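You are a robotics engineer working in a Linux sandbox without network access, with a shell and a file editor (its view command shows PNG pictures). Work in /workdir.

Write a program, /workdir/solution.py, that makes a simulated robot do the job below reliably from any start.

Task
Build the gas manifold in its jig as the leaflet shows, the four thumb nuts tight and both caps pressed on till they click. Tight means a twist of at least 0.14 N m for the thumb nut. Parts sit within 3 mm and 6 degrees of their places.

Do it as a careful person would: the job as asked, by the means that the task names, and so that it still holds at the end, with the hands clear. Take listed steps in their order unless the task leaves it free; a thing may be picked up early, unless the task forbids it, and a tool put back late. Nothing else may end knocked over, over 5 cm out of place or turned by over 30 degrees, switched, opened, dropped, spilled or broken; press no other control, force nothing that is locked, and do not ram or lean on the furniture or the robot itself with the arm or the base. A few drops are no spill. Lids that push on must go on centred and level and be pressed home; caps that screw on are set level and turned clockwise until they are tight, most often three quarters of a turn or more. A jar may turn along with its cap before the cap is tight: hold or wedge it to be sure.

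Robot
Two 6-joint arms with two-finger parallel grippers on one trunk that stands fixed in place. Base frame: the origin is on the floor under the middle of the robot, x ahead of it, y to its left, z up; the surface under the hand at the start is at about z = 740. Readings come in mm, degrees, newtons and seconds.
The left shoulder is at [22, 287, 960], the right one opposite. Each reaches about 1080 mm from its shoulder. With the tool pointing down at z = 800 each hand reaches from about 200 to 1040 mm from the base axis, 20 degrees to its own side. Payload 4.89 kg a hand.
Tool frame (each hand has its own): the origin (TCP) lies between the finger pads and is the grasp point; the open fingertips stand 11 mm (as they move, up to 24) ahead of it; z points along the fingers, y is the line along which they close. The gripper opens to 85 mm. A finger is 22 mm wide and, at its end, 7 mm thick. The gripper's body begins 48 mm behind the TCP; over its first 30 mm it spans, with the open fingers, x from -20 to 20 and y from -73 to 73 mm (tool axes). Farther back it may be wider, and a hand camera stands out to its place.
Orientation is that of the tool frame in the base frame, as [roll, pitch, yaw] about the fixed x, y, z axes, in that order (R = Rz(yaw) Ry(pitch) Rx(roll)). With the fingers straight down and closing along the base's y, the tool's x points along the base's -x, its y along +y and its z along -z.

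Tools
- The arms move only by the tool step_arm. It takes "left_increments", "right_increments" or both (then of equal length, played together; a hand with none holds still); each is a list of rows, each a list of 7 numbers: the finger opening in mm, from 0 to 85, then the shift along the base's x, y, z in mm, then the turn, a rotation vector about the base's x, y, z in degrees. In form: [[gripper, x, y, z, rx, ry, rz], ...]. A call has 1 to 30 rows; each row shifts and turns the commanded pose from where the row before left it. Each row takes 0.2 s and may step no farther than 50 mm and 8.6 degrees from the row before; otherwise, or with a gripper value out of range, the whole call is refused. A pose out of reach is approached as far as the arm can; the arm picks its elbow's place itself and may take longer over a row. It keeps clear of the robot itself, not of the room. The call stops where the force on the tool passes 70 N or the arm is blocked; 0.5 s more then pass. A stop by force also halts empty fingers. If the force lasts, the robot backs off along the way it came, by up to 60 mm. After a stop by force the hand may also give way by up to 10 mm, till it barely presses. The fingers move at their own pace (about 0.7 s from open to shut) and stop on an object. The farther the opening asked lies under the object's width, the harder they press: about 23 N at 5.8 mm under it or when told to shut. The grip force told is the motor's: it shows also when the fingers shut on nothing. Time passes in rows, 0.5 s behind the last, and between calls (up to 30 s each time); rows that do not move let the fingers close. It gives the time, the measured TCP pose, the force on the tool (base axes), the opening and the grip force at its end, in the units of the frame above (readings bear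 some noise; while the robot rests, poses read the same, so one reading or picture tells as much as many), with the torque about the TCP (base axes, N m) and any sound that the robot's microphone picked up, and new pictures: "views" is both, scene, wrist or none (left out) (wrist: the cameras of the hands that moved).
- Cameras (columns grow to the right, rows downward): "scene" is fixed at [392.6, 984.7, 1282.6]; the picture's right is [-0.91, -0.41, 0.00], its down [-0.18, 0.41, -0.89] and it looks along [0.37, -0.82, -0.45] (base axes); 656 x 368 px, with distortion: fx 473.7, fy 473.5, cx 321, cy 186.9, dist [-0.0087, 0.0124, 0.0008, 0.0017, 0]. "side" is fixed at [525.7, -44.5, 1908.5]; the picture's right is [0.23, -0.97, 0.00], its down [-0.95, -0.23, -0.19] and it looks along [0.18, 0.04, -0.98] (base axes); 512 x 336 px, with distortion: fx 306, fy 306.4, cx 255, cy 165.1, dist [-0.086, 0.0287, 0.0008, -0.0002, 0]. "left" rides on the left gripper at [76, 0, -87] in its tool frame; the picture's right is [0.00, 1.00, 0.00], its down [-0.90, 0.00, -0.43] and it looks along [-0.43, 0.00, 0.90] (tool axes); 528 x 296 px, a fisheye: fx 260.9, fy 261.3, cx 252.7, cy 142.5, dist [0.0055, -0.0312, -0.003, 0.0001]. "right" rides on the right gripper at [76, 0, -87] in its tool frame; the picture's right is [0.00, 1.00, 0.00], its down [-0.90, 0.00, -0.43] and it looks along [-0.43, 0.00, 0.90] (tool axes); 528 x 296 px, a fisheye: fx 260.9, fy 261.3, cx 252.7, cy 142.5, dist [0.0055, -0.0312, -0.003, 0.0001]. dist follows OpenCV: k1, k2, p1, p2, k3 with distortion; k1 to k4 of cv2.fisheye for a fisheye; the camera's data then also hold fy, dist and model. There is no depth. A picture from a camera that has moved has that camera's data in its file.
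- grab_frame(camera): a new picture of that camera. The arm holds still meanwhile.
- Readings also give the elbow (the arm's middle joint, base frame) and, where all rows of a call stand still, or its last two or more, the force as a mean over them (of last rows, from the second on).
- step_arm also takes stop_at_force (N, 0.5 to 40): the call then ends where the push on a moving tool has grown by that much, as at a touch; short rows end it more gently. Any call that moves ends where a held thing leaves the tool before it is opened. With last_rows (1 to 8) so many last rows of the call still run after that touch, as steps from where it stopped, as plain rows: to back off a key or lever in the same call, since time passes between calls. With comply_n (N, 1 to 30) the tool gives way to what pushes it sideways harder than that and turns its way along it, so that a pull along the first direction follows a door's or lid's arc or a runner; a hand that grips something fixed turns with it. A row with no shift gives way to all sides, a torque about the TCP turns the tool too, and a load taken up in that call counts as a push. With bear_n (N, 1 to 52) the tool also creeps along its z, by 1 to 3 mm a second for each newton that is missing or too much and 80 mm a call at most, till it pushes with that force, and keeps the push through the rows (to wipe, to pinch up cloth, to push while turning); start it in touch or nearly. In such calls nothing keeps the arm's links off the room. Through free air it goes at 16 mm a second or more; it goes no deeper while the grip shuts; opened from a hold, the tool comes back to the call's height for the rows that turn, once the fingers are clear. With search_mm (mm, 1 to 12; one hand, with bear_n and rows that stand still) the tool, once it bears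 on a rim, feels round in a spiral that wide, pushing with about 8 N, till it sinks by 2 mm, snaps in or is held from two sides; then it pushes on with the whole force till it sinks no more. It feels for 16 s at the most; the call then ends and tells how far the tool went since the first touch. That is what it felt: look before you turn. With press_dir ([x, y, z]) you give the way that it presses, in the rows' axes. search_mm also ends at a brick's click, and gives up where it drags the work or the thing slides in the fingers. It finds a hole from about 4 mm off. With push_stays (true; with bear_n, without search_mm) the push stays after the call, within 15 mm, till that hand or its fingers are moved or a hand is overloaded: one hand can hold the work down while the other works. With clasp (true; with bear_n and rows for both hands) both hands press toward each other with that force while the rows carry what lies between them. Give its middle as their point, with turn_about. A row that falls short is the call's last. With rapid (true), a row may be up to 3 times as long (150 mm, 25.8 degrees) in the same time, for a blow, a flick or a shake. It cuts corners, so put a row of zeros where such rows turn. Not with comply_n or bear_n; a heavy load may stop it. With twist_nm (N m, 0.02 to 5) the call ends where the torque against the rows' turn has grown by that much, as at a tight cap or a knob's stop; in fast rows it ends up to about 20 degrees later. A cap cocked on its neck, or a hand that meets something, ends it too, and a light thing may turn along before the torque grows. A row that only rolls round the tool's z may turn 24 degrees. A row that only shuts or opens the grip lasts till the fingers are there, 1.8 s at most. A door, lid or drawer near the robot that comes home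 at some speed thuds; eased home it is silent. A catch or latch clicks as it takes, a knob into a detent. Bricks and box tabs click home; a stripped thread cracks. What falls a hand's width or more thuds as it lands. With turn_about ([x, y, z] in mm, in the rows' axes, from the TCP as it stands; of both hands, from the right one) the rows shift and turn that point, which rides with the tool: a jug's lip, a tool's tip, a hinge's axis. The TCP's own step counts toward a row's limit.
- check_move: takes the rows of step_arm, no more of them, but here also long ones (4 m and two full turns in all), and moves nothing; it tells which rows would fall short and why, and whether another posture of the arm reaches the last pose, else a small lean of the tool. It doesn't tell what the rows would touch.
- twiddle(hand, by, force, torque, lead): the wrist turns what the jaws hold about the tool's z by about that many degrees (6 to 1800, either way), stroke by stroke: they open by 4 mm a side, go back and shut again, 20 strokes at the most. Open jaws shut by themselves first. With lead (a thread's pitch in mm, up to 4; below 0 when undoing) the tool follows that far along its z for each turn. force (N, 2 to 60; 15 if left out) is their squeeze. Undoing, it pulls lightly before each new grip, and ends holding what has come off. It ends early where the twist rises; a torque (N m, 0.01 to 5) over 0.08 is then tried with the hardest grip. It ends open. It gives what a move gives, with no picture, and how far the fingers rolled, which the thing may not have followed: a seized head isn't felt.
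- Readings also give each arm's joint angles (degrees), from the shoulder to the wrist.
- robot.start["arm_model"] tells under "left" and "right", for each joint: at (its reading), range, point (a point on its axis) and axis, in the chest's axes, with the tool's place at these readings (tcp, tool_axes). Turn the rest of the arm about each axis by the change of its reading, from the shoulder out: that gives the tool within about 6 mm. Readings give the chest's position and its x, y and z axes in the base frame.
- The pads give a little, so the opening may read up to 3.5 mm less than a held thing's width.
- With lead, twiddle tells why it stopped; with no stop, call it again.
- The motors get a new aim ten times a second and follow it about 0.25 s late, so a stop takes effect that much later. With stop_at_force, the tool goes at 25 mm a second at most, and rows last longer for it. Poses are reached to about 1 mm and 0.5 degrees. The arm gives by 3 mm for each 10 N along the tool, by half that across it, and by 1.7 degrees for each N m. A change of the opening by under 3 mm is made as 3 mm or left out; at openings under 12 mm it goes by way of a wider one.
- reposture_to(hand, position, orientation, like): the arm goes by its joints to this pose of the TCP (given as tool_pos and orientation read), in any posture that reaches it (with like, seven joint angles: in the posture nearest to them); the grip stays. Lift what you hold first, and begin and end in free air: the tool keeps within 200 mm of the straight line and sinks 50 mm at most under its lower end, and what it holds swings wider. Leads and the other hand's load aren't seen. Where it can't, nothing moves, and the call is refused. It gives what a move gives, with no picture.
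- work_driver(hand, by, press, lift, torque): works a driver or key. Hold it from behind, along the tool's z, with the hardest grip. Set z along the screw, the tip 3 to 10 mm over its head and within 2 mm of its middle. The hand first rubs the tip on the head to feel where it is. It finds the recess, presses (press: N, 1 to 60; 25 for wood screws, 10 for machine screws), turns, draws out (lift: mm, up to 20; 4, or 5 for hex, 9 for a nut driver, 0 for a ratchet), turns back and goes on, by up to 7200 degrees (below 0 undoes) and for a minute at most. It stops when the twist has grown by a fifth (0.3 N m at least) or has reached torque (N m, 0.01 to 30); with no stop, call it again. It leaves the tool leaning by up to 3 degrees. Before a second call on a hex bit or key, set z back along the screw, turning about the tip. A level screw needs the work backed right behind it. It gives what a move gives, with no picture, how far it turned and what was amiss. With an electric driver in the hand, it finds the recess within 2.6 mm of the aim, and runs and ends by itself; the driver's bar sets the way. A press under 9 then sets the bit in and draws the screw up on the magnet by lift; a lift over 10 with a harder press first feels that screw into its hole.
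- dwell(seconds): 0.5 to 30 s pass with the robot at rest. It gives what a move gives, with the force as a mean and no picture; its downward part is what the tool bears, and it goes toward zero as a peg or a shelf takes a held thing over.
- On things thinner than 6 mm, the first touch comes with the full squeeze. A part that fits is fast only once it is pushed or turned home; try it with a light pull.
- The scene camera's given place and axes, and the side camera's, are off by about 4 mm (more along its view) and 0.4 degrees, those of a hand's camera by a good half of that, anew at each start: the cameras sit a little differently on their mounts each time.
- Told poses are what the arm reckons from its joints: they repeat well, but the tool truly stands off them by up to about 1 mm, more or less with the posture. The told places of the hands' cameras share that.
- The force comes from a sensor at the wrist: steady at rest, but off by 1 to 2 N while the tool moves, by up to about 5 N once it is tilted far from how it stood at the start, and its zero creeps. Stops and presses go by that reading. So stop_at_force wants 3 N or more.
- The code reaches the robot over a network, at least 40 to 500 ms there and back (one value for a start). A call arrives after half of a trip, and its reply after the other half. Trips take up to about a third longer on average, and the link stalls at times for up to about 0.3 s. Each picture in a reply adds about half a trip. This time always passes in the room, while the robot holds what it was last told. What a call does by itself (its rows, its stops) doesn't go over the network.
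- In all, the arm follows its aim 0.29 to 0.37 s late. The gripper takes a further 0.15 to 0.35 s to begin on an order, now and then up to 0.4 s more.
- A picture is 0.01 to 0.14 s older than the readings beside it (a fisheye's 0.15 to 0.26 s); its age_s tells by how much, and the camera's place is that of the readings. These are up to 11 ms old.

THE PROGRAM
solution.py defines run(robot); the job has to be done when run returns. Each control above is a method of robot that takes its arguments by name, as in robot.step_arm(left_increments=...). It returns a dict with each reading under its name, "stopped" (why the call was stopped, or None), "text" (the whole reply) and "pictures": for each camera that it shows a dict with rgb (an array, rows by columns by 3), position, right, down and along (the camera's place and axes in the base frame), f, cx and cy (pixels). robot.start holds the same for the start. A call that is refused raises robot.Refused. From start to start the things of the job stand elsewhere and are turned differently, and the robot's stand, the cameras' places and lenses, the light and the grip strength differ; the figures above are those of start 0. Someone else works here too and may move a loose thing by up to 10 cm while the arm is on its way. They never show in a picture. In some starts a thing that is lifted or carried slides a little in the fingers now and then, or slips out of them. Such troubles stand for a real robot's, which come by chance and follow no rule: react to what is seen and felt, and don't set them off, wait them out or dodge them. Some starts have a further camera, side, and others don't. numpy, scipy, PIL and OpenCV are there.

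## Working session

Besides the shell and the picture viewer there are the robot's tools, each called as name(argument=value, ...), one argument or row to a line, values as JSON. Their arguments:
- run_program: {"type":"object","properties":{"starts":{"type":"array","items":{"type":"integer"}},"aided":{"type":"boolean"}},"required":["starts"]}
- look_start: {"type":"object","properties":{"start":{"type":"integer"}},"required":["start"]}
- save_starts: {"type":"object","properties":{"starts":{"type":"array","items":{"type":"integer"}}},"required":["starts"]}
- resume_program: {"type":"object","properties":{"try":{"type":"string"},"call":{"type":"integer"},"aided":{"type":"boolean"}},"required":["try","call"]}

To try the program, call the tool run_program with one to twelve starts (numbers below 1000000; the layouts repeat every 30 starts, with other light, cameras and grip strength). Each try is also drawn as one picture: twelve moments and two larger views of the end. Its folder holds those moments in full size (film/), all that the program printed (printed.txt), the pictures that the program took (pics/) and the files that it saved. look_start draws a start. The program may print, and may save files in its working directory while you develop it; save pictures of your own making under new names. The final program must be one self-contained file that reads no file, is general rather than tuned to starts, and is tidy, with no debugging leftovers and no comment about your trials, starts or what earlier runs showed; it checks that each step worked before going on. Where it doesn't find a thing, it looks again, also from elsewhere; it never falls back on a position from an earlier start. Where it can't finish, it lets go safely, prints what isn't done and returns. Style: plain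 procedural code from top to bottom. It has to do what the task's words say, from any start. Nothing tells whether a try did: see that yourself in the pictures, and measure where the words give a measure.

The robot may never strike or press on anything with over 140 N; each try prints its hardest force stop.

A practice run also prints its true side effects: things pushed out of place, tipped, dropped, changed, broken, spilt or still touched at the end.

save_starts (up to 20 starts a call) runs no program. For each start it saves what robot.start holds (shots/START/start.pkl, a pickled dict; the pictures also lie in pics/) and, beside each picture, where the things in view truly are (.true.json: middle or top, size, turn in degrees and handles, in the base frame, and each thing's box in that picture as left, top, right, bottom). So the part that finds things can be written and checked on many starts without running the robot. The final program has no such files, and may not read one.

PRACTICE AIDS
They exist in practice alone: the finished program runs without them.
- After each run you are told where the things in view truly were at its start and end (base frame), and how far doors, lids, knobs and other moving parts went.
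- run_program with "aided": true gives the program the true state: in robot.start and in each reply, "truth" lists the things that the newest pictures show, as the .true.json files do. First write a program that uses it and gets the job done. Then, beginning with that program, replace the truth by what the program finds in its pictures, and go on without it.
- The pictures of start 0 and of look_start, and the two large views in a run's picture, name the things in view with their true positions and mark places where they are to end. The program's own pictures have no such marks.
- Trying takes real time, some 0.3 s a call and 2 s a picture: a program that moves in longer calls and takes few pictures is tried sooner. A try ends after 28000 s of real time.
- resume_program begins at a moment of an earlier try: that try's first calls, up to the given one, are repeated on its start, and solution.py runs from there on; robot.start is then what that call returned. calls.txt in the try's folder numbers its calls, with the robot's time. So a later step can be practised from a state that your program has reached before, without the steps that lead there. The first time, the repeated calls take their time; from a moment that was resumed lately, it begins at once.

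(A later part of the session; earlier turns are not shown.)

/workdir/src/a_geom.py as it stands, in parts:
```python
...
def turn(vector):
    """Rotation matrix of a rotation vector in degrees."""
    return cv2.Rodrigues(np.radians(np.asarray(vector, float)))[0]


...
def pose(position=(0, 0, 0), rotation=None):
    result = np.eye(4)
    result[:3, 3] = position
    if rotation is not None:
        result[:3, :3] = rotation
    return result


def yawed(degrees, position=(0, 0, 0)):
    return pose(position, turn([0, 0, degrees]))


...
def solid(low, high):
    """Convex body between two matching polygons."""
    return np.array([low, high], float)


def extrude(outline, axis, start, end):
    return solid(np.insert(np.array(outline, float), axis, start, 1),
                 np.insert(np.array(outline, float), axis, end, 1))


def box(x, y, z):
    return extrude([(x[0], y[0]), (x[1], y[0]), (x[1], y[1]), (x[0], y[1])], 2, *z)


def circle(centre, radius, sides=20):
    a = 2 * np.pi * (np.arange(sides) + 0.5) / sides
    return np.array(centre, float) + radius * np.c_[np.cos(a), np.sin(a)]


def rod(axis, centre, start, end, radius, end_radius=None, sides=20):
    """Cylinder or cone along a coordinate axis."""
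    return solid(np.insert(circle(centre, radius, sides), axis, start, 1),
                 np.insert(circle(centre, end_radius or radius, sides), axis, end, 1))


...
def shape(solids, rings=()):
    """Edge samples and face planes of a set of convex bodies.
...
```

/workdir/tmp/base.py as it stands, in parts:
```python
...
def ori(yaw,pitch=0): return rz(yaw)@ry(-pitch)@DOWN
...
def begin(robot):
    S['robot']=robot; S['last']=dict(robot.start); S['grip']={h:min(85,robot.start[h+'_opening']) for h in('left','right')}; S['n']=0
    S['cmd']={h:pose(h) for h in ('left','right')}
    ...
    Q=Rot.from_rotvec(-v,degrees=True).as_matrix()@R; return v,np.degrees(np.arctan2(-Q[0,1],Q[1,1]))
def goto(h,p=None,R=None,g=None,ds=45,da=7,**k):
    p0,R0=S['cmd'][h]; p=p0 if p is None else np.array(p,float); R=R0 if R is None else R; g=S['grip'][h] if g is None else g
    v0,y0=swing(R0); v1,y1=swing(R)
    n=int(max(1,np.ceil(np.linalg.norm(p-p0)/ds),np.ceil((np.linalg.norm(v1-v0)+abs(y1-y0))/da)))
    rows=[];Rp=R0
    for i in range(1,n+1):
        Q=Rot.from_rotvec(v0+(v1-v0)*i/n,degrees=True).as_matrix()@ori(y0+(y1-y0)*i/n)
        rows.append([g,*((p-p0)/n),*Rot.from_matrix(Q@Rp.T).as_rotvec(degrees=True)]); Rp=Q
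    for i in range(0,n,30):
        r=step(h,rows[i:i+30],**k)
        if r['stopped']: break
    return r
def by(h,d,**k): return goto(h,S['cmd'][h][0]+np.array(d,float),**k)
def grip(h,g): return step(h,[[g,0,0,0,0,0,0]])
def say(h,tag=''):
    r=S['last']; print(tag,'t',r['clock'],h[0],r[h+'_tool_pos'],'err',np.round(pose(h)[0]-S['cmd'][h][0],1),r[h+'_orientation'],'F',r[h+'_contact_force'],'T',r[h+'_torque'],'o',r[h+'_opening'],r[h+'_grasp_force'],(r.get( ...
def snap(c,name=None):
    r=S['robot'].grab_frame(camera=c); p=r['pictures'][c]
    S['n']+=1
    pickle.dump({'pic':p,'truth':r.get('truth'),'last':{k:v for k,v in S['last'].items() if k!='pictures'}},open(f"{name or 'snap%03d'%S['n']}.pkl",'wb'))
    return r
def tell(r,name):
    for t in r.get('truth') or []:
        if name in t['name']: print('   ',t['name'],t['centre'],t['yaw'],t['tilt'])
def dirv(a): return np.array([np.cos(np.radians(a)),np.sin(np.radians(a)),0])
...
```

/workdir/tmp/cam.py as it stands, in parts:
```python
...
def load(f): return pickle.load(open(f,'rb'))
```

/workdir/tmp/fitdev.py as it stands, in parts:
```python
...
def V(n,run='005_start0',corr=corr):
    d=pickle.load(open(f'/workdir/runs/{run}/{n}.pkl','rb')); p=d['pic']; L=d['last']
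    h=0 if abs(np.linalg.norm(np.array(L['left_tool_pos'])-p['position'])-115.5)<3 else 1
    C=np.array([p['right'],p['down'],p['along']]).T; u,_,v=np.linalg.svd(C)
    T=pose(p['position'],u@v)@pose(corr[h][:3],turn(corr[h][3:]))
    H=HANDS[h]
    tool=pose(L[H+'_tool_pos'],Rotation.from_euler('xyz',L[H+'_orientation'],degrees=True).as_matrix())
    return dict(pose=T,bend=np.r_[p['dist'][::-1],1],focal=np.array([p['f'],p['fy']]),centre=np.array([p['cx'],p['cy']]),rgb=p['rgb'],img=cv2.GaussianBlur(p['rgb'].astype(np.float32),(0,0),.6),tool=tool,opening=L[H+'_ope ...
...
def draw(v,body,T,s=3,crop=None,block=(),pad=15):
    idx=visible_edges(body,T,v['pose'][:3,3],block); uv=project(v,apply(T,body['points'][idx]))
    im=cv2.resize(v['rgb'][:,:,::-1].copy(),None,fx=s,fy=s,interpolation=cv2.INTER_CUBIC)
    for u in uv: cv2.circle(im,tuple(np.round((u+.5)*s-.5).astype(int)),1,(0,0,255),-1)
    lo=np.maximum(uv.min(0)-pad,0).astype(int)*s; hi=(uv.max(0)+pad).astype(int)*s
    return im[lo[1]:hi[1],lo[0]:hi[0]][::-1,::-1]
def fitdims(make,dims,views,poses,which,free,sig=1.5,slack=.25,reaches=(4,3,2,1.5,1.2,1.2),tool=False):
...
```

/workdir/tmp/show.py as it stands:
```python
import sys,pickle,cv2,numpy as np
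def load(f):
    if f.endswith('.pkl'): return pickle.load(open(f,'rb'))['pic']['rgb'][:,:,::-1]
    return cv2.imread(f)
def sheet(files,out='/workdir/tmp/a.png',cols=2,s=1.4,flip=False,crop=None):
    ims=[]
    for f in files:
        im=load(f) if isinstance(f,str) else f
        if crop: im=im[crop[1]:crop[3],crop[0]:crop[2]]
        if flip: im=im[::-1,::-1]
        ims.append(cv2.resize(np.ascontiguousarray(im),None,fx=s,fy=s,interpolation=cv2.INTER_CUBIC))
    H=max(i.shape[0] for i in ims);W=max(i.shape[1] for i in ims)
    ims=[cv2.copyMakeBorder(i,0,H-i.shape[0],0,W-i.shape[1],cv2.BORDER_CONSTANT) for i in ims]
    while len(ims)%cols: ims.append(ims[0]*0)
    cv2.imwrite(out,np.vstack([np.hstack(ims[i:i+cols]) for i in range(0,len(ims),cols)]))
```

View /workdir/tmp/a.png

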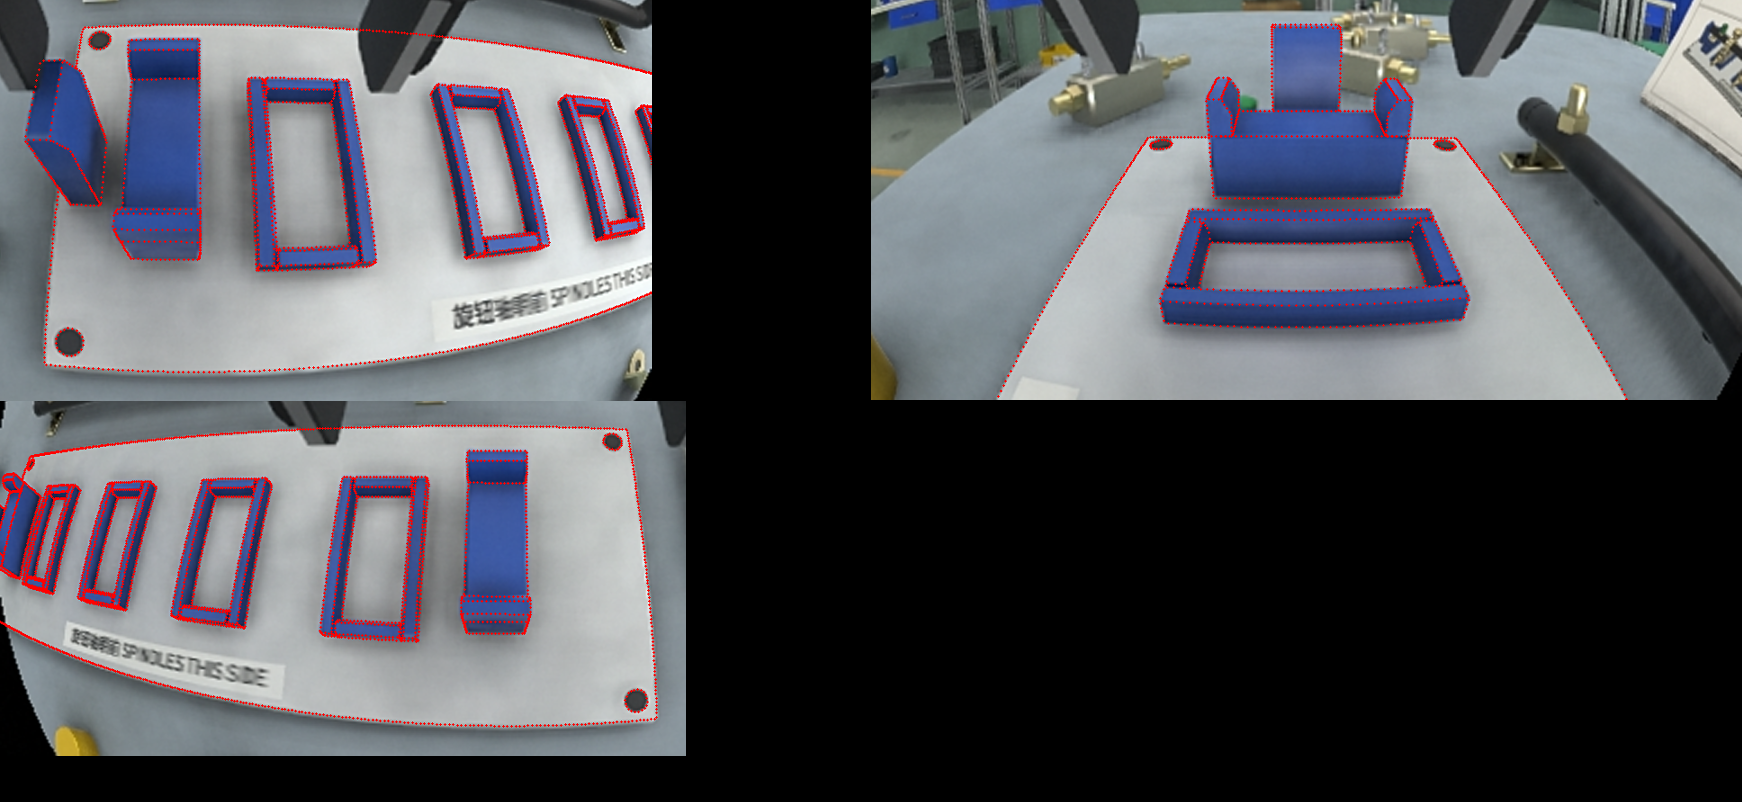

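```bash
cd /workdir/tmp; cat > fitparts.py <<'E'
from fitdev import *
from show import sheet
ims=[]
def valve(d):
    a,b,h,c=d['a'],d['b'],d['h'],d['c']
    def oc(a,b,z,c): return [(a-c,-b,z),(a,-b+c,z),(a,b-c,z),(a-c,b,z),(c-a,b,z),(-a,b-c,z),(-a,c-b,z),(c-a,-b,z)]
    S=[solid(oc(a,b,0,c),oc(a,b,h-c,c)),solid(oc(a,b,h-c,c),oc(a-c,b-c,h,c*.4))]
    z=d['z']
    S+=[rod(0,(0,z),-a,-d['l1'],d['r1']),rod(0,(0,z),-d['l1'],-d['l2'],d['r2']),rod(0,(0,z),a,d['l3'],d['r3']),rod(0,(0,z),d['l3'],d['l4'],d['r4'])]
    S+=[rod(2,(0,0),h,d['sh']-1.5,d['sr']),rod(2,(0,0),d['sh']-1.5,d['sh'],d['sr'],d['sr2']),rod(2,(-d['p'],0),h,d['ph']-2,d['pr']),rod(2,(-d['p'],0),d['ph']-2,d['ph'],d['pr'],d['pr2']),rod(2,(d['p'],0),h,d['th'],d['tr'])]
    return shape(S,[(0,0,d['sh'],d['br'],1)])
d=dict(a=27,b=12,h=26,c=1.5,z=17,l1=36,r1=7.5,l2=58,r2=3.75,l3=34,r3=6.8,l4=43,r4=5,sh=36,sr=3.2,sr2=2.4,p=19.5,ph=36,pr=2.3,pr2=1.2,th=40,tr=2.4,br=1.7)
vs=[V(n) for n in['valve59_0','valve-31_0','valve-31_45','valve-121_0','valve-121_35']]
b,T=fitdims(valve,d,vs,[yawed(-121,(702.4,373.3,740.5))],[0]*5,[0,1,5]); ims+=[draw(vs[i],b,T[i]) for i in(1,2)]
def saddle(d):
    w,o,t,h,k,f=d['w'],d['o'],d['t'],d['h'],d['k'],d['f']; S=[]
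    for s in(-1,1):
        S+=[box((s*(o-t),s*o),(-w,w),(0,k)),extrude([(s*o,k),(s*f,h),(s*(f-.4*t),h-t),(s*(o-t),k-.4*t)],1,-w,w),box((s*o,s*d['e']),(-w,w),(0,t)),rod(2,(s*d['p'],0),0,t,d['r'])]
    S.append(box((-f,f),(-w,w),(h-t,h)))
    return shape(S,[(s*d['p'],0,t,d['hr'],1) for s in(-1,1)])
d=dict(w=9,o=11.2,t=2,h=23,k=18,f=6,e=14,p=19.5,r=8.2,hr=3.2)
vs=[V(n) for n in['saddle-38_0','saddle-38_45','saddle52_0','saddle52_48']]
b,T=fitdims(saddle,d,vs,[yawed(-38,(690,65,740.5))],[0]*4,[0,1,5]); ims+=[draw(vs[i],b,T[i],4) for i in(2,3)]
def nut(d): return shape([rod(2,(0,0),0,d['l'],d['r']),rod(2,(0,0),d['l'],35,d['R'])])
vs=[V(n) for n in['nut77_0','nut-13_0','nut-13_48']]
R=turn([0,0,77])@turn([0,77,0])
b,T=fitdims(nut,dict(l=25,r=5.5,R=11),vs,[pose(np.array([661.5,-45,749.5])-17.5*R[:,2],R)],[0]*3,[0,1,2,3,4,5],reaches=(6,4,3,2,1.5,1.2)); print(T[0][:3,2]); ims+=[draw(vs[i],b,T[i],4) for i in(1,2)]
def tray(d):
    S=[box((-d['px'],d['px']),(-d['py'],d['py']),(0,d['H']))]; r=[(i*d['hx'],j*d['hy'],d['H']+.5,4.3,1) for i in(-1,1) for j in(-1,1)]
    for k in range(4):
        y=d['y0']+(k-1.5)*d['pitch']; S+=[rod(2,(d['x'],y),d['H'],d['z0'],d['r0']),rod(2,(d['x'],y),d['z0'],d['z1'],d['r1']),rod(2,(d['x2'],y),d['H'],d['z2'],d['r2'])]; r.append((d['x'],y,d['z1'],d['ri'],1))
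    return shape(S,r)
vs=[V(n) for n in['tray0_0','tray0_45','tray90_45','calR-50','calR0','calRt90_30']]+[V('snap015','004_start0')]
b,T=fitdims(tray,dict(px=49,py=84,H=8,hx=41,hy=76,y0=0,pitch=40,x=-27,z0=22,z1=26,r0=5,r1=7,x2=23,z2=16,r2=1.9,ri=3.8),vs,[yawed(0,(841.2,-224.4,740.2))],[0]*7,[0,1,5]); ims+=[draw(vs[i],b,T[i],2,pad=0) for i in(0,)]
def pipe(d):
    z,r=d['z'],d['r']; b=d['b']; y=d['yi']
    S=[rod(1,(0,z),y+b,d['ye']-9,r),rod(1,(0,z),d['ye']-9,d['ye'],d['re']),rod(2,(0,y),z+b,d['z0'],r),rod(2,(0,y),d['z0'],d['z1']-2,d['ri']),rod(2,(0,y),d['z1']-2,d['z1'],d['ri'],d['ri2'])]
    ring=lambda a:[(u,y+b-(b+v)*np.sin(a),z+b-(b+v)*np.cos(a)) for u,v in circle((0,0),r)]
    S+=[solid(ring(a),ring(a+np.pi/6)) for a in np.arange(3)*np.pi/6]
    S+=[box((-d['fx'],d['fx']),(s*d['fy']-d['fw'],s*d['fy']+d['fw']),(0,d['ft'])) for s in(-1,1)]
    S+=[rod(2,(0,d['yt']),z+r-1,d['t0'],d['tr0']),rod(2,(0,d['yt']),d['t0'],d['t1'],d['tr'])]
    return shape(S,[(0,y,d['z1'],d['rb'],1)])
d=dict(z=14.5,r=8,b=14,yi=-196.5,ye=181,re=8.4,z0=47,z1=67,ri=9.5,ri2=8.5,fx=22,fy=160,fw=8,ft=2,yt=144.5,t0=28,tr0=6.6,t1=42,tr=4.2,rb=5.8)
vs=[V(n) for n in['pipeA','pipeB','pipeC','pipeD','pipeE','calL100','calR-100']]+[V('snap%03d'%i,'004_start0') for i in(10,11,12)]
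b,T=fitdims(pipe,d,vs,[yawed(-1,(915,147,740.5))],[0]*10,[0,1,5],slack=.5); ims+=[draw(vs[i],b,T[i],2,pad=3) for i in(3,2)]
def cap(d): return shape([rod(2,(0,0),0,d['h']-1,d['r']),rod(2,(0,0),d['h']-1,d['h'],d['r'],d['r']-1)])
vs=[V(n) for n in['cap','calL-100','calL150','calL-150']]+[V('snap014','004_start0')]
fitdims(cap,dict(h=18,r=13.5),vs,[yawed(0,(686,171,740.5))],[0]*5,[0,1])
vs=[V(n) for n in['valve-31_0','valve-121_0','valve-121_35','valve59_0','jig0_0']]
fitdims(cap,dict(h=17,r=7.5),vs,[yawed(0,(777,341,740.5))],[0]*5,[0,1])
sheet(ims,'a.png',3,.8)
E
time python3 fitparts.py
```

```text
med 0.11070691386219907 n 3049
{'a': 26.84, 'b': 11.98, 'h': 26.35, 'c': 2.09, 'z': 16.33, 'l1': 35.93, 'r1': 7.69, 'l2': 58.37, 'r2': 2.98, 'l3': 34.08, 'r3': 6.6, 'l4': 43.18, 'r4': 4.98, 'sh': 36.05, 'sr': 2.26, 'sr2': 1.41, 'p': 19.45, 'ph': 35.39, 'pr': 2.34, 'pr2': 1.35, 'th': 39.82, 'tr': 2.48, 'br': 1.4}
shift [-0.09  0.   -0.02 -0.08  0.07  0.11  0.59 -0.27 -0.14  0.1   0.11 -0.01 -0.03 -0.04  0.08]
[702.67 373.74 740.5 ] [  -0.     -0.   -120.97]
med 0.1312746951791785 n 1501
{'w': 9.04, 'o': 10.92, 't': 1.85, 'h': 22.98, 'k': 17.52, 'f': 6.03, 'e': 13.54, 'p': 19.61, 'r': 8.17, 'hr': 3.11}
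shift [-0.18 -0.1   0.03  0.01 -0.2   0.16  0.08  0.16  0.1   0.04  0.12  0.47]
[689.85  64.18 740.5 ] [  0.     0.   -37.77]
med 0.023942686949413303 n 448
{'l': 25.59, 'r': 5.32, 'R': 13.52}
shift [-0.05 -0.03 -0.04  0.03 -0.04  0.02  0.02  0.08  0.02]
[655.5  -59.22 744.13] [-69.57  19.18  -5.  ]
[0.3  0.9  0.31]
med 0.17390134858464015 n 6753
{'px': 49.38, 'py': 84.55, 'H': 7.08, 'hx': 41.01, 'hy': 76.28, 'y0': 0.06, 'pitch': 40.15, 'x': -25.87, 'z0': 21.34, 'z1': 25.3, 'r0': 5.35, 'r1': 6.97, 'x2': 22.34, 'z2': 15.6, 'r2': 1.99, 'ri': 3.9}
shift [-0.2  -0.03  0.35  0.45  0.18  0.43 -0.03  0.04  0.57 -0.02 -0.13  0.15  0.   -0.12 -0.06 -0.05  0.01  0.57  0.18  0.89 -0.03]
[ 841.23 -224.45  740.2 ] [0. 0. 0.]
med 0.18105040095741817 n 7229
{'z': 15.14, 'r': 7.96, 'b': 12.05, 'yi': -197.44, 'ye': 182.36, 're': 8.83, 'z0': 42.82, 'z1': 65.23, 'ri': 10.31, 'ri2': 6.42, 'fx': 21.77, 'fy': 161.16, 'fw': 7.34, 'ft': 0.29, 'yt': 146.91, 't0': 26.9, 'tr0': 6.96, 't1': 41.1, 'tr': 3.17, 'rb': 6.01}
shift [-0.07 -1.64  0.28 -0.82 -2.25  2.15 -0.65 -1.83  2.18  1.84  2.    1.36  1.64  3.63  1.07  0.18  0.09  0.15  2.63  2.16 -0.07  0.16 -0.52  1.61 -0.06  0.31  2.25 -0.08
  0.02 -0.01]
[915.15 146.43 740.5 ] [ 0.    0.   -0.56]
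med 0.13753602856595995 n 983
{'h': 18.05, 'r': 13.4}
shift [ 0.04  0.03  0.73  0.14  0.02 -0.09 -0.07 -0.01  0.03 -0.07  0.07  0.02 -0.02 -0.39 -0.01]
[684.89 170.09 740.5 ] [0. 0. 0.]
med 0.11469640162219026 n 745
{'h': 17.11, 'r': 7.45}
shift [ 0.01 -0.05  0.01  0.1   0.01  0.02 -0.05 -0.09  0.12 -0.04 -0.   -0.04 -0.01  0.28  0.12]
[776.15 340.03 740.5 ] [0. 0. 0.]
real	0m36.115s
user	0m48.619s
sys	0m0.186s
```

View /workdir/tmp/a.png

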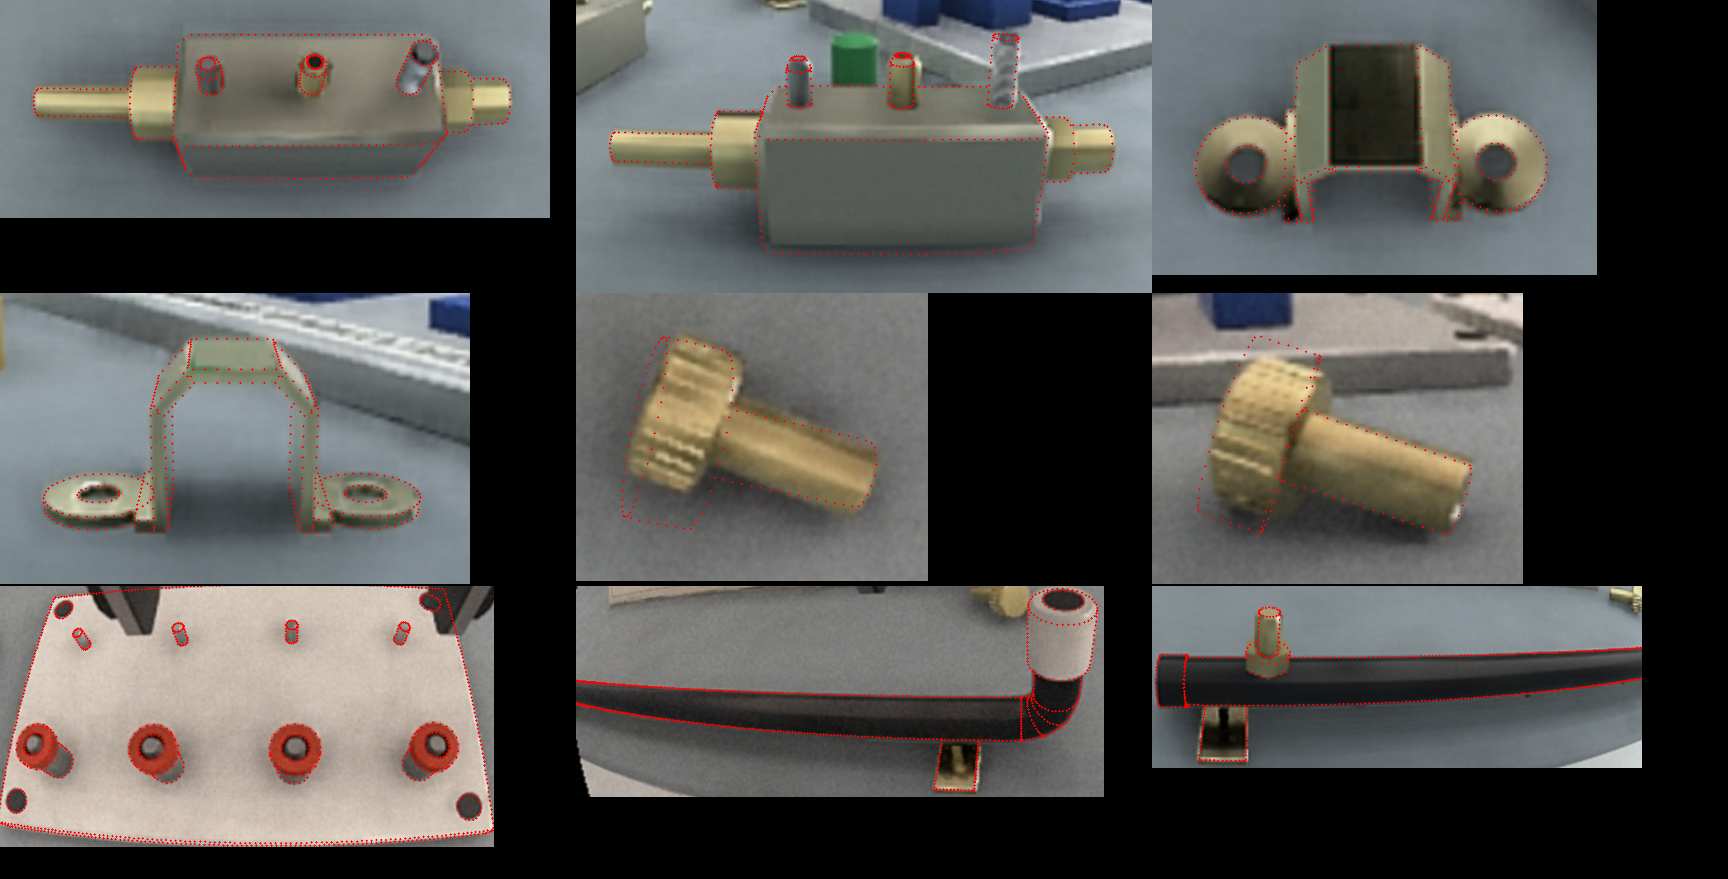

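```bash
cd /workdir; python3 - <<'E'
s=open('tmp/base.py').read()
s=s.replace("def goto(","""def ik(h,p,R):
    m=1 if h=='left' else -1
    M=np.diag([1,m,1]); R=M@R@M; z=R[:,2]; W=M@p-242*z-[60,420,960]
    head=np.arctan2(W[1],W[0])+np.arcsin(134/np.hypot(*W[:2])); u=np.array([np.cos(head),np.sin(head),0]); n=np.cross(UP,u)
    a=np.cross(z,n); a/=np.linalg.norm(a); P=W-100*a; r,t=P@u,P[2]; L=np.hypot(r,t)
    q3=np.arccos(np.clip((L*L-425**2-392.2**2)/(2*425*392.2),-1,1)); q2=np.arctan2(r,t)-np.arctan2(392.2*np.sin(q3),425+392.2*np.cos(q3))
    return np.degrees([-head,q2,q3,q2+q3-np.arctan2(-a[2],a@u),np.arccos(-z@n),np.arctan2(np.cross(-a,R[:,0])@-z,-a@R[:,0])]),817.2-L
def goto(""")
s=s.replace("    n=int(max(1,np.ceil(np.linalg.norm(p-p0)/ds)","""    m=1 if h=='left' else -1
    dq=m*(ik(h,p,R)[0][5]-ik(h,p0,R0)[0][5]); y1+=360*np.round((dq-(y1-y0))/360)
    if abs(ik(h,p,R)[0][5])>173 or ik(h,p,R)[1]<2: print('LIMIT',ik(h,p,R))
    n=int(max(1,np.ceil(np.linalg.norm(p-p0)/ds)""")
s=s[:s.index("JR=rz")]+"""JO={'left':np.array([804.1,111.9,740]),'right':np.array([805.9,112.4,740])}
def jig(h,x,y,z): return JO[h]+[x,y,z]
"""
open('tmp/base.py','w').write(s)
exec(s)
for i in (0,3):
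    st=pickle.load(open(f'shots/{i}/start.pkl','rb')); S['last']=st
    for h in('left','right'): print(ik(h,*pose(h)),st[h+'_joint angles'])
for n in ('valve-121_35','tray90_45','nut-13_48','pipeE'):
    L=pickle.load(open(f'runs/005_start0/{n}.pkl','rb'))['last']; S['last']=L
    h='left' if 'valve' in n else 'right'; print(ik(h,*pose(h)),L[h+'_joint angles'])
E
cat tmp/base.py > solution.py; cat >> solution.py <<'E'
def run(robot):
    begin(robot)
    h='left'
    for k,(x,y,a) in enumerate([(707,381,149),(834,422,-132),(890,501,97),(889,575,101)]):
        yaw=(a+90+180)%360-180
        c=np.array([x,y,0])+9*dirv(yaw)
        goto(h,c+[0,0,850],ori(yaw),44)
        goto(h,c+[0,0,777],ds=25); say(h,'down')
        grip(h,0)
        by(h,[0,0,80],ds=25)
        T=jig(h,0,112.5-75*k,49)
        goto(h,T+[0,0,60],ori(0)); goto(h,T+[0,0,11],ds=25); say(h,'over')
        goto(h,T-[0,0,3],ds=3); say(h,'in')
        grip(h,44); by(h,[0,0,60])
    r=snap(h,'valves');tell(r,'valve')
    goto(h,[600,450,950],ori(0))
    h='right'
    for k in (3,2,1,0):
        c=np.array([815.3,-164.3-40*k,0]); pit=(33,12,0,0)[k]; yaw=0
        R=ori(yaw,pit)
        off=R[:,2]*20.5
        goto(h,c+[0,0,810]-off,R,24)
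        goto(h,c+[0,0,764]-off,ds=20); say(h,'down')
        grip(h,0)
        by(h,[0,0,60],ds=15)
        T=jig(h,0,112.5-75*k,40)-off
        goto(h,T+[0,0,40]); goto(h,T+[0,0,14],ds=15); say(h,'over'); snap(h,f's{k}_over')
        goto(h,T-[0,0,2],ds=1.5,stop_at_force=4); say(h,'in'); snap(h,f's{k}_in')
        grip(h,24); by(h,[0,0,40]); r=snap(h,f's{k}_done')
    tell(r,'seal')
    goto(h,[600,-350,950],ori(0))
    h='left'
    c=np.array([915.2,146.5-14,0])
    goto(h,c+[0,0,850],ori(89.4),36); goto(h,c+[0,0,770],ds=25); say(h,'down'); grip(h,0); say(h,'shut'); by(h,[0,0,90],ds=15); say(h,'lift'); snap(h,'pipe_lift')
    T=jig(h,0,-14,33.3+30)
    goto(h,T+[0,0,50],ori(90),ds=25); goto(h,T+[0,0,20],ds=15); r=snap(h,'pipe_over'); tell(r,'pipe')
    goto(h,T-[0,0,2],ds=1.5,stop_at_force=10); say(h,'in');  r=snap(h,'pipe_in'); tell(r,'pipe')
    grip(h,36); by(h,[0,0,70]); r=snap(h,'pipe_done'); tell(r,'pipe');tell(r,'seal')
E
```

```text
(array([16.0090385 ,  6.68858865, 88.81386073, 95.50244937, 90.        ,
       16.1090385 ]), np.float64(232.95109355505554)) [16.0, 6.7, 0.0, 88.8, 95.5, 90.0, 16.1]
(array([ -6.63679733,  12.28178539,  95.77608225, 108.05786764,
        90.        ,  -6.63679733]), np.float64(268.66088940407724)) [-6.6, 12.3, 0.0, 95.7, 108.1, 90.0, -6.6]
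(array([  7.99252946,  -1.10157665, 100.92608166,  99.82450501,
        90.        ,   7.99252946]), np.float64(296.37557380486624)) [8.0, -1.1, 0.0, 100.9, 99.8, 90.0, 8.0]
(array([  0.53006292,   3.66563734,  99.75523547, 103.42087281,
        90.        ,   0.63006292]), np.float64(289.98109473135355)) [0.5, 3.7, 0.0, 99.7, 103.4, 90.0, 0.6]
(array([ -16.5776406 ,   43.74399546,   80.65824265,   96.78693933,
         67.41692301, -143.29113095]), np.float64(193.85462292363843)) [-16.6, 43.8, 0.0, 80.5, 96.7, 67.4, -143.3]
(array([  -9.55512185,   53.21533313,   72.62958993,  116.74684312,
         45.83510418, -103.4461175 ]), np.float64(158.43390515214844)) [-9.6, 53.3, 0.0, 72.5, 116.6, 45.8, -103.5]
(array([ 31.31356833,  49.68217918, 103.3892511 , 191.80759165,
       121.48036596,  33.15232516]), np.float64(310.0029164507672)) [31.3, 49.7, 0.0, 103.4, 191.7, 121.5, 33.2]
(array([  7.07457691,  65.44242676,  44.70442058, 121.90807877,
        56.79400671, -69.61272784]), np.float64(61.298572521366054)) [7.1, 65.5, 0.0, 44.7, 121.8, 56.8, -69.7]
```

run_program(
  starts=[0],
  aided=true,
)

```text
start 0: the program ran to its end; ended at 176 s after 100 calls; force stops 0; side effects: none; picture: runs/008_start0/film.png
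truly, at the start (base frame, mm): manifold pipe middle [915.0, 134.0, 773.0], turned -91.0 degrees; stud valve middle [890.0, 501.0, 760.0], turned 97.0 degrees; pipe saddle middle [930.0, -370.0, 752.0], turned 107.0 degrees; stud valve middle [707.0, 381.0, 760.0], turned 149.0 degrees; pipe saddle middle [690.0, 65.0, 752.0], turned 52.0 degrees; stud valve middle [834.0, 422.0, 760.0], turned -132.0 degrees; spigot seal middle [814.0, -245.0, 764.0], turned -90.0 degrees; pipe saddle middle [948.0, -194.0, 752.0], turned 95.0 degrees; stud valve middle [889.0, 575.0, 760.0], turned 101.0 degrees; spigot seal middle [814.0, -285.0, 764.0], turned -90.0 degrees; pipe saddle middle [683.0, -322.0, 752.0], turned 62.0 degrees; thumb nut middle [1024.0, -151.0, 749.0], turned -48.0 degrees; thumb nut middle [1019.0, -24.0, 749.0], turned -29.0 degrees; thumb nut middle [661.0, -45.0, 749.0], turned 167.0 degrees; thumb nut middle [967.0, -264.0, 749.0], turned 38.0 degrees; inlet dust cap middle [686.0, 171.0, 749.0], turned 4.0 degrees
truly, at the end (base frame, mm): manifold pipe middle [926.0, 133.0, 773.0], turned -85.0 degrees; stud valve middle [797.0, 75.0, 772.0], turned -90.0 degrees; spigot seal middle [804.0, 225.0, 780.0], turned -90.0 degrees; pipe saddle middle [930.0, -370.0, 752.0], turned 107.0 degrees; stud valve middle [797.0, 224.0, 772.0], turned -90.0 degrees; spigot seal middle [804.0, 149.0, 780.0], turned -91.0 degrees; pipe saddle middle [690.0, 65.0, 752.0], turned 52.0 degrees; stud valve middle [797.0, 149.0, 772.0], turned -90.0 degrees; spigot seal middle [804.0, 75.0, 780.0], turned -91.0 degrees; pipe saddle middle [948.0, -194.0, 752.0], turned 95.0 degrees; stud valve middle [797.0, 0.0, 772.0], turned -90.0 degrees; spigot seal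 middle [805.0, -1.0, 780.0], turned -91.0 degrees; pipe saddle middle [683.0, -322.0, 752.0], turned 62.0 degrees; thumb nut middle [1024.0, -151.0, 749.0], turned -48.0 degrees; thumb nut middle [1019.0, -24.0, 749.0], turned -29.0 degrees; thumb nut middle [661.0, -45.0, 749.0], turned 167.0 degrees
, -204.2, 783.8] err [-0.2  0.1 -0.3] [-179.9, 12.0, -179.8] F [0.0, 0.3, 0.8] T [-0.1, 0.0, 0.02] o 24.0 0.1  []
over t 129.9 r [801.5, 149.9, 813.9] err [-0.1 -0.  -0.2] [180.0, 12.0, -179.8] F [0.0, 0.2, 1.1] T [-0.08, 0.03, 0.01] o 13.9 23.1  []
in t 132.6 r [801.3, 149.7, 804.3] err [-0.3 -0.2  0. ] [180.0, 12.0, -179.8] F [-0.1, 0.3, 1.7] T [-0.09, -0.01, 0.02] o 13.9 22.9 stopped in row 10 (right hand): the forc []
down t 139.1 r [804.4, -164.2, 781.8] err [0.3 0.1 0.6] [-179.9, 33.1, 179.8] F [0.0, 0.6, 1.5] T [-0.19, 0.09, 0.0] o 24.0 0.0  []
over t 147.6 r [795.8, 224.6, 811.7] err [ 1.1 -0.3  0.5] [-179.9, 33.1, 179.8] F [-0.1, 1.0, 2.0] T [-0.25, 0.1, -0.01] o 14.4 22.5  []
in t 150.2 r [795.5, 224.6, 804.5] err [ 0.8 -0.3  0. ] [-179.9, 33.1, 179.8] F [0.0, 0.9, 2.4] T [-0.24, 0.11, -0.03] o 14.4 23.2 stopped in row 9 (right hand): the force []
    spigot seal [804.0, 225.0, 780.0] -90.0 0
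    spigot seal [804.0, 149.0, 780.0] -91.0 0
    spigot seal [804.0, 75.0, 780.0] -91.0 0
    spigot seal [805.0, -1.0, 780.0] -91.0 0
down t 161.6 l [915.2, 131.1, 769.6] err [ 0.  -1.4 -0.4] [179.9, -0.2, -90.6] F [-0.3, 0.0, 0.2] T [0.0, -0.05, 0.0] o 36.5 0.0  []
shut t 163.2 l [915.4, 131.3, 768.9] err [ 0.2 -1.2 -1.1] [179.9, -0.2, -90.6] F [-0.3, -0.4, 0.3] T [0.05, -0.08, 0.0] o 16.8 22.7  []
lift t 165.3 l [915.4, 131.1, 859.1] err [0. 0. 0.] [179.9, -0.2, -90.6] F [-0.2, -0.3, 0.1] T [0.06, -0.05, -0.01] o 0.0 17.2 stopped in row 6 (left hand): the held t []
    manifold pipe [926.0, 133.0, 773.0] -85.0 0
    pipe saddle [930.0, -370.0, 752.0] 107.0 0
    pipe saddle [690.0, 65.0, 752.0] 52.0 0
    pipe saddle [948.0, -194.0, 752.0] 95.0 0
    pipe saddle [683.0, -322.0, 752.0] 62.0 0
in t 172.6 l [803.8, 98.4, 800.0] err [-0.3  0.5 -1.3] [179.8, -0.2, -90.1] F [-0.2, 0.0, 0.2] T [0.01, -0.03, -0.02] o 0.0 17.1  []
    manifold pipe [926.0, 133.0, 773.0] -85.0 0
    pipe saddle [930.0, -370.0, 752.0] 107.0 0
    pipe saddle [690.0, 65.0, 752.0] 52.0 0
    pipe saddle [948.0, -194.0, 752.0] 95.0 0
    pipe saddle [683.0, -322.0, 752.0] 62.0 0
    manifold pipe [926.0, 133.0, 773.0] -85.0 0
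    pipe saddle [930.0, -370.0, 752.0] 107.0 0
    pipe saddle [690.0, 65.0, 752.0] 52.0 0
    pipe saddle [948.0, -194.0, 752.0] 95.0 0
    pipe saddle [683.0, -322.0, 752.0] 62.0 0
    spigot seal [804.0, 225.0, 780.0] -90.0 0
    spigot seal [804.0, 149.0, 780.0] -91.0 0
    spigot seal [804.0, 75.0, 780.0] -91.0 0
    spigot seal [805.0, -1.0, 780.0] -91.0 0
```

```bash
cd /workdir; cut -c1-200 runs/008_start0/printed.txt | head -16; cd tmp;  python3 -c "
from show import *
d='/workdir/runs/008_start0/%s.pkl'
sheet([d%n for n in ['s3_in','s3_done','s2_in','s2_done','s1_in','s1_done','s0_in','s0_done']],'b.png',4,2.2,True,(173,110,333,240))
sheet([d%n for n in ['pipe_over','pipe_done']],'c.png',2,1.33,True)
sheet(['b.png','c.png'],'a.png',1,1)
"
```

```text
down t 5.7 l [702.2, 372.8, 777.3] err [-0.2 -0.5  0.3] [-179.9, 0.0, 59.0] F [-0.2, 0.3, 0.4] T [-0.02, -0.02, 0.02] o 44.4 0.0  []
over t 14.3 l [804.7, 223.5, 801.1] err [ 0.6 -0.9  1.1] [179.9, 0.0, 179.7] F [-0.1, 0.3, -0.9] T [-0.04, -0.01, 0.0] o 24.0 22.8  []
in t 16.1 l [805.9, 224.1, 789.3] err [ 1.8 -0.3  3.3] [179.8, 0.1, 179.8] F [2.6, 1.7, 1.6] T [0.0, -0.07, 0.07] o 24.0 23.2  []
down t 22.3 l [841.2, 414.8, 778.9] err [ 0.5 -1.2  1.9] [-180.0, 0.0, 137.9] F [-0.3, -0.2, 0.6] T [0.04, -0.04, 0.0] o 44.4 0.0  []
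over t 30.2 l [804.9, 149.2, 802.3] err [ 0.8 -0.2  2.3] [179.9, 0.1, 179.9] F [-0.2, 0.1, -0.6] T [-0.01, -0.04, -0.01] o 24.0 22.8  []
in t 32.0 l [806.7, 149.4, 790.8] err [2.6 0.  4.8] [180.0, 0.4, -180.0] F [6.0, -0.4, 5.3] T [-0.03, -0.01, 0.05] o 24.0 23.3  []
down t 43.9 l [882.5, 499.3, 777.4] err [ 1.4 -0.6  0.4] [179.9, 0.0, 6.9] F [0.1, 0.6, 0.4] T [-0.07, 0.0, 0.01] o 44.4 0.0  []
over t 54.3 l [804.8, 72.8, 800.0] err [ 0.7 -1.6  0. ] [179.8, 0.1, -180.0] F [-0.1, 0.0, -0.7] T [0.02, -0.02, -0.02] o 24.0 22.2  []
in t 56.1 l [804.5, 73.9, 792.9] err [ 0.4 -0.5  6.9] [179.7, 0.3, -180.0] F [-4.5, 3.7, 11.8] T [0.11, -0.05, -0.03] o 24.0 23.0  []
down t 67.0 l [880.7, 571.0, 776.1] err [ 0.5 -2.3 -0.9] [-179.8, 0.3, 10.9] F [0.0, 0.3, 0.7] T [-0.04, -0.01, 0.01] o 44.4 0.1  []
over t 78.2 l [804.8, -2.9, 798.9] err [ 0.7 -2.3 -1.1] [-180.0, 0.0, -179.9] F [-0.3, -0.3, -0.3] T [0.05, -0.05, 0.01] o 24.0 22.4  []
in t 80.0 l [805.4, -0.9, 788.2] err [ 1.3 -0.3  2.2] [179.8, 0.2, -179.9] F [0.1, 4.6, 4.3] T [0.17, -0.02, -0.01] o 24.0 22.8  []
    stud valve [797.0, 75.0, 772.0] -90.0 0
    stud valve [797.0, 224.0, 772.0] -90.0 0
    stud valve [797.0, 149.0, 772.0] -90.0 0
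    stud valve [797.0, -1.0, 772.0] -90.0 0
```

View /workdir/tmp/a.png

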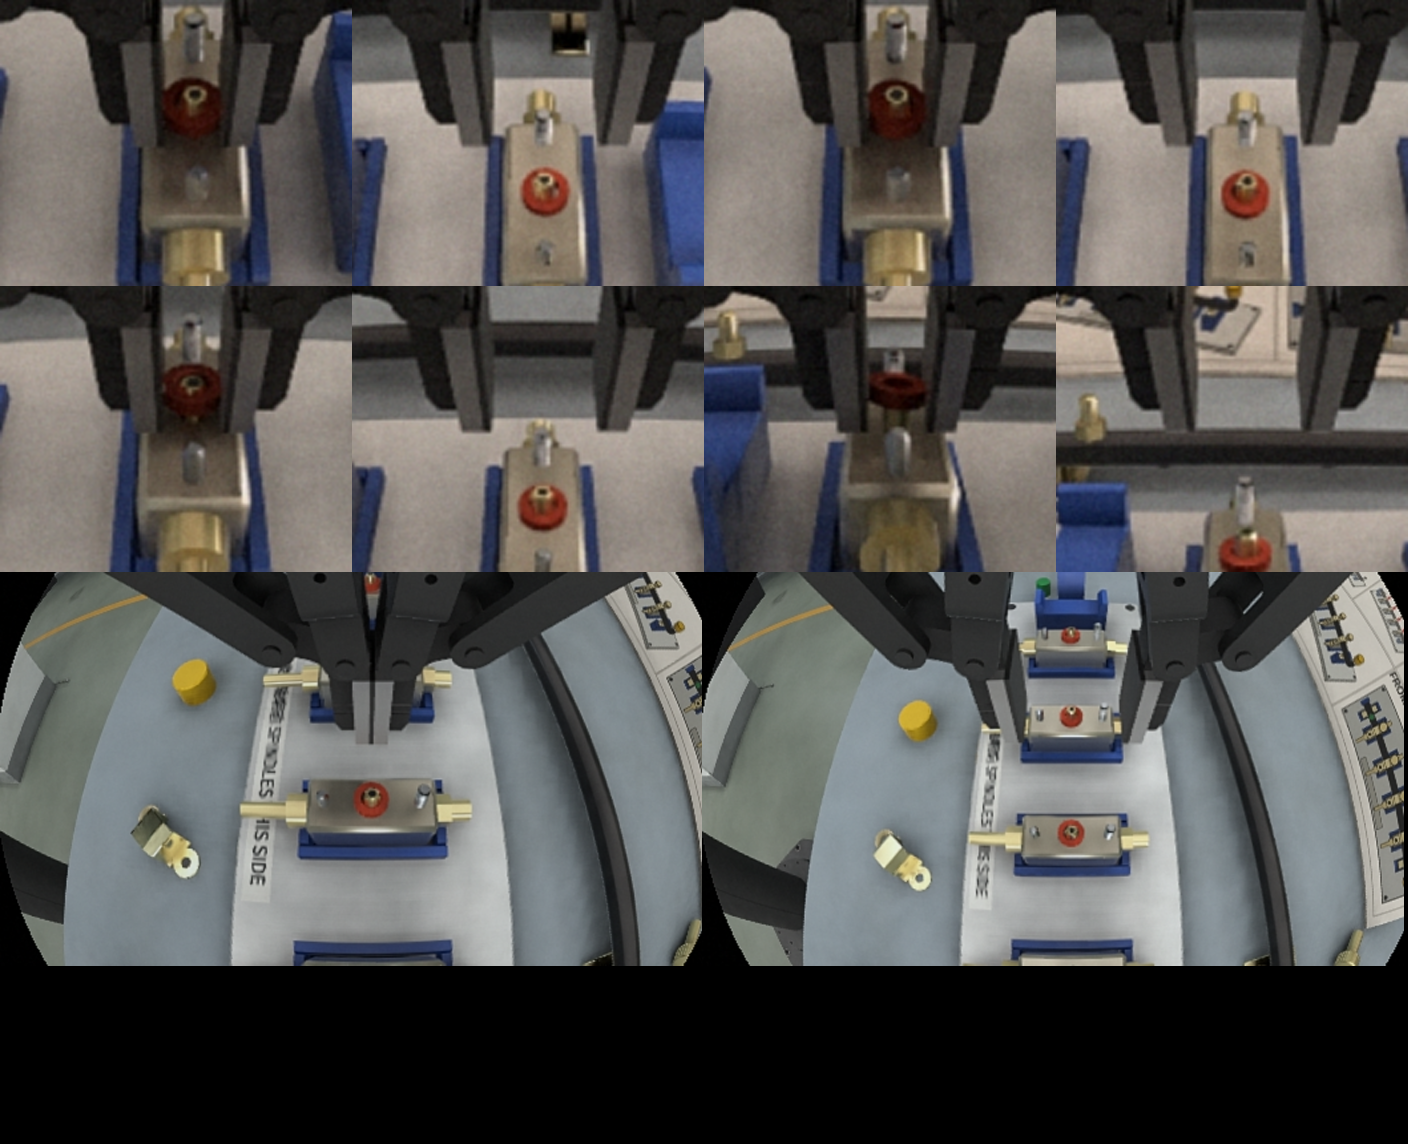

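```bash
cd /workdir; grep -n " 15[0-9]\.\| 16[0-9]\." runs/008_start0/calls.txt | tr '\n' ';'; cat tmp/base.py > solution.py; cat >> solution.py <<'E'
def run(robot):
    begin(robot)
    h='left'
    c=np.array([915.2,146.5-14,0])
    goto(h,c+[0,0,770],ds=25); say(h,'down'); grip(h,0); say(h,'shut')
    for i in range(9):
        r=by(h,[0,0,10],ds=5); say(h,'lift'); 
        if i in(1,5,8): r=snap(h,f'lift{i}'); tell(r,'manif')
        if r['stopped']: return
    T=jig(h,0,-14,33.3+30)
    goto(h,T+[0,0,50],ori(90),ds=25); goto(h,T+[0,0,20],ds=15); say(h,'over'); r=snap(h,'pipe_over'); tell(r,'manif')
    goto(h,T-[0,0,2],ds=1.5,stop_at_force=10); say(h,'in');  r=snap(h,'pipe_in'); tell(r,'manif')
    grip(h,36); by(h,[0,0,70]); r=snap(h,'pipe_done'); tell(r,'manif');tell(r,'seal')
E
```

```text
82:82 150.2 s step_arm;83:83 150.4 s grab_frame;84:84 151.8 s step_arm;85:85 152.8 s step_arm;86:86 152.9 s grab_frame;87:87 156.6 s step_arm;88:88 160.0 s step_arm;89:89 161.6 s step_arm;90:90 163.2 s step_arm;91:91 165.3 s step_arm;92:92 165.4 s grab_frame;93:93 167.2 s step_arm;94:94 168.6 s step_arm;95:95 168.8 s grab_frame;
```

resume_program(
  try="008_start0",
  call=88,
  aided=true,
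)

```text
start 0: the program ran to its end; ended at 174 s after 12 calls; force stops 0; side effects: none; picture: runs/009_start0/film.png
truly, at the start (base frame, mm): manifold pipe middle [915.0, 134.0, 773.0], turned -91.0 degrees; stud valve middle [890.0, 501.0, 760.0], turned 97.0 degrees; pipe saddle middle [930.0, -370.0, 752.0], turned 107.0 degrees; stud valve middle [707.0, 381.0, 760.0], turned 149.0 degrees; pipe saddle middle [690.0, 65.0, 752.0], turned 52.0 degrees; stud valve middle [834.0, 422.0, 760.0], turned -132.0 degrees; spigot seal middle [814.0, -245.0, 764.0], turned -90.0 degrees; pipe saddle middle [948.0, -194.0, 752.0], turned 95.0 degrees; stud valve middle [889.0, 575.0, 760.0], turned 101.0 degrees; spigot seal middle [814.0, -285.0, 764.0], turned -90.0 degrees; pipe saddle middle [683.0, -322.0, 752.0], turned 62.0 degrees; thumb nut middle [1024.0, -151.0, 749.0], turned -48.0 degrees; thumb nut middle [1019.0, -24.0, 749.0], turned -29.0 degrees; thumb nut middle [661.0, -45.0, 749.0], turned 167.0 degrees; thumb nut middle [967.0, -264.0, 749.0], turned 38.0 degrees; inlet dust cap middle [686.0, 171.0, 749.0], turned 4.0 degrees
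truly, at the end (base frame, mm): manifold pipe middle [913.0, 134.0, 773.0], turned -87.0 degrees; stud valve middle [797.0, 75.0, 772.0], turned -90.0 degrees; spigot seal middle [804.0, 225.0, 780.0], turned -90.0 degrees; pipe saddle middle [930.0, -370.0, 752.0], turned 107.0 degrees; stud valve middle [797.0, 224.0, 772.0], turned -90.0 degrees; spigot seal middle [804.0, 149.0, 780.0], turned -91.0 degrees; pipe saddle middle [690.0, 65.0, 752.0], turned 52.0 degrees; stud valve middle [797.0, 149.0, 772.0], turned -90.0 degrees; spigot seal middle [804.0, 75.0, 780.0], turned -91.0 degrees; pipe saddle middle [948.0, -194.0, 752.0], turned 95.0 degrees; stud valve middle [797.0, 0.0, 772.0], turned -90.0 degrees; spigot seal middle [805.0, -1.0, 780.0], turned -91.0 degrees; pipe saddle middle [683.0, -322.0, 752.0], turned 62.0 degrees; thumb nut middle [1024.0, -151.0, 749.0], turned -48.0 degrees; thumb nut middle [1019.0, -24.0, 749.0], turned -29.0 degrees; thumb nut middle [661.0, -45.0, 749.0], turned 167.0 degrees
down t 161.6 l [915.2, 132.1, 769.6] err [-0.  -0.4 -0.4] [179.9, -0.2, -90.6] F [-0.3, -0.3, 0.2] T [0.04, -0.04, -0.01] o 36.5 0.0  []
shut t 163.2 l [915.3, 132.2, 769.7] err [ 0.1 -0.3 -0.3] [179.9, -0.2, -90.5] F [0.0, -0.1, 0.3] T [0.01, -0.07, 0.01] o 16.8 22.7  []
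lift t 164.4 l [914.8, 132.5, 779.3] err [-0.4 -0.  -0.7] [179.8, -0.1, -90.6] F [-0.2, -0.4, -2.9] T [0.12, -0.03, -0.03] o 16.8 22.6  []
lift t 165.6 l [915.2, 132.3, 789.3] err [-0.  -0.2 -0.7] [179.9, -0.1, -90.6] F [0.0, -0.1, -3.0] T [0.07, -0.01, -0.02] o 16.8 23.1  []
    manifold pipe [915.0, 134.0, 793.0] -91.0 0
lift t 167.0 l [915.3, 132.6, 799.4] err [ 0.1  0.1 -0.6] [179.9, -0.1, -90.6] F [-0.1, -0.2, -2.7] T [0.08, -0.02, -0.01] o 16.8 23.1  []
lift t 168.3 l [915.4, 132.7, 809.6] err [ 0.2  0.2 -0.4] [179.9, -0.1, -90.6] F [-0.1, -1.1, -2.6] T [0.2, 0.0, -0.02] o 16.8 23.0  []
lift t 169.5 l [915.4, 132.6, 819.9] err [ 0.2  0.1 -0.1] [179.9, -0.1, -90.6] F [-0.7, -0.7, -3.0] T [0.16, -0.09, -0.01] o 16.8 22.6  []
lift t 170.7 l [915.6, 132.8, 829.5] err [ 0.4  0.3 -0.5] [179.8, -0.1, -90.6] F [-0.1, -0.1, -3.0] T [0.07, -0.02, -0.04] o 16.8 22.6  []
    manifold pipe [915.0, 134.0, 833.0] -91.0 0
lift t 172.0 l [915.6, 132.6, 839.1] err [ 0.4  0.1 -0.9] [179.9, -0.1, -90.6] F [-0.3, -0.2, -2.8] T [0.11, -0.04, -0.02] o 16.8 23.1  []
lift t 173.4 l [916.0, 132.6, 850.1] err [0. 0. 0.] [179.9, -0.2, -90.5] F [-0.3, -0.5, -0.4] T [0.09, -0.05, -0.02] o 0.0 17.0 stopped in row 2 (left hand): the held t []
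```

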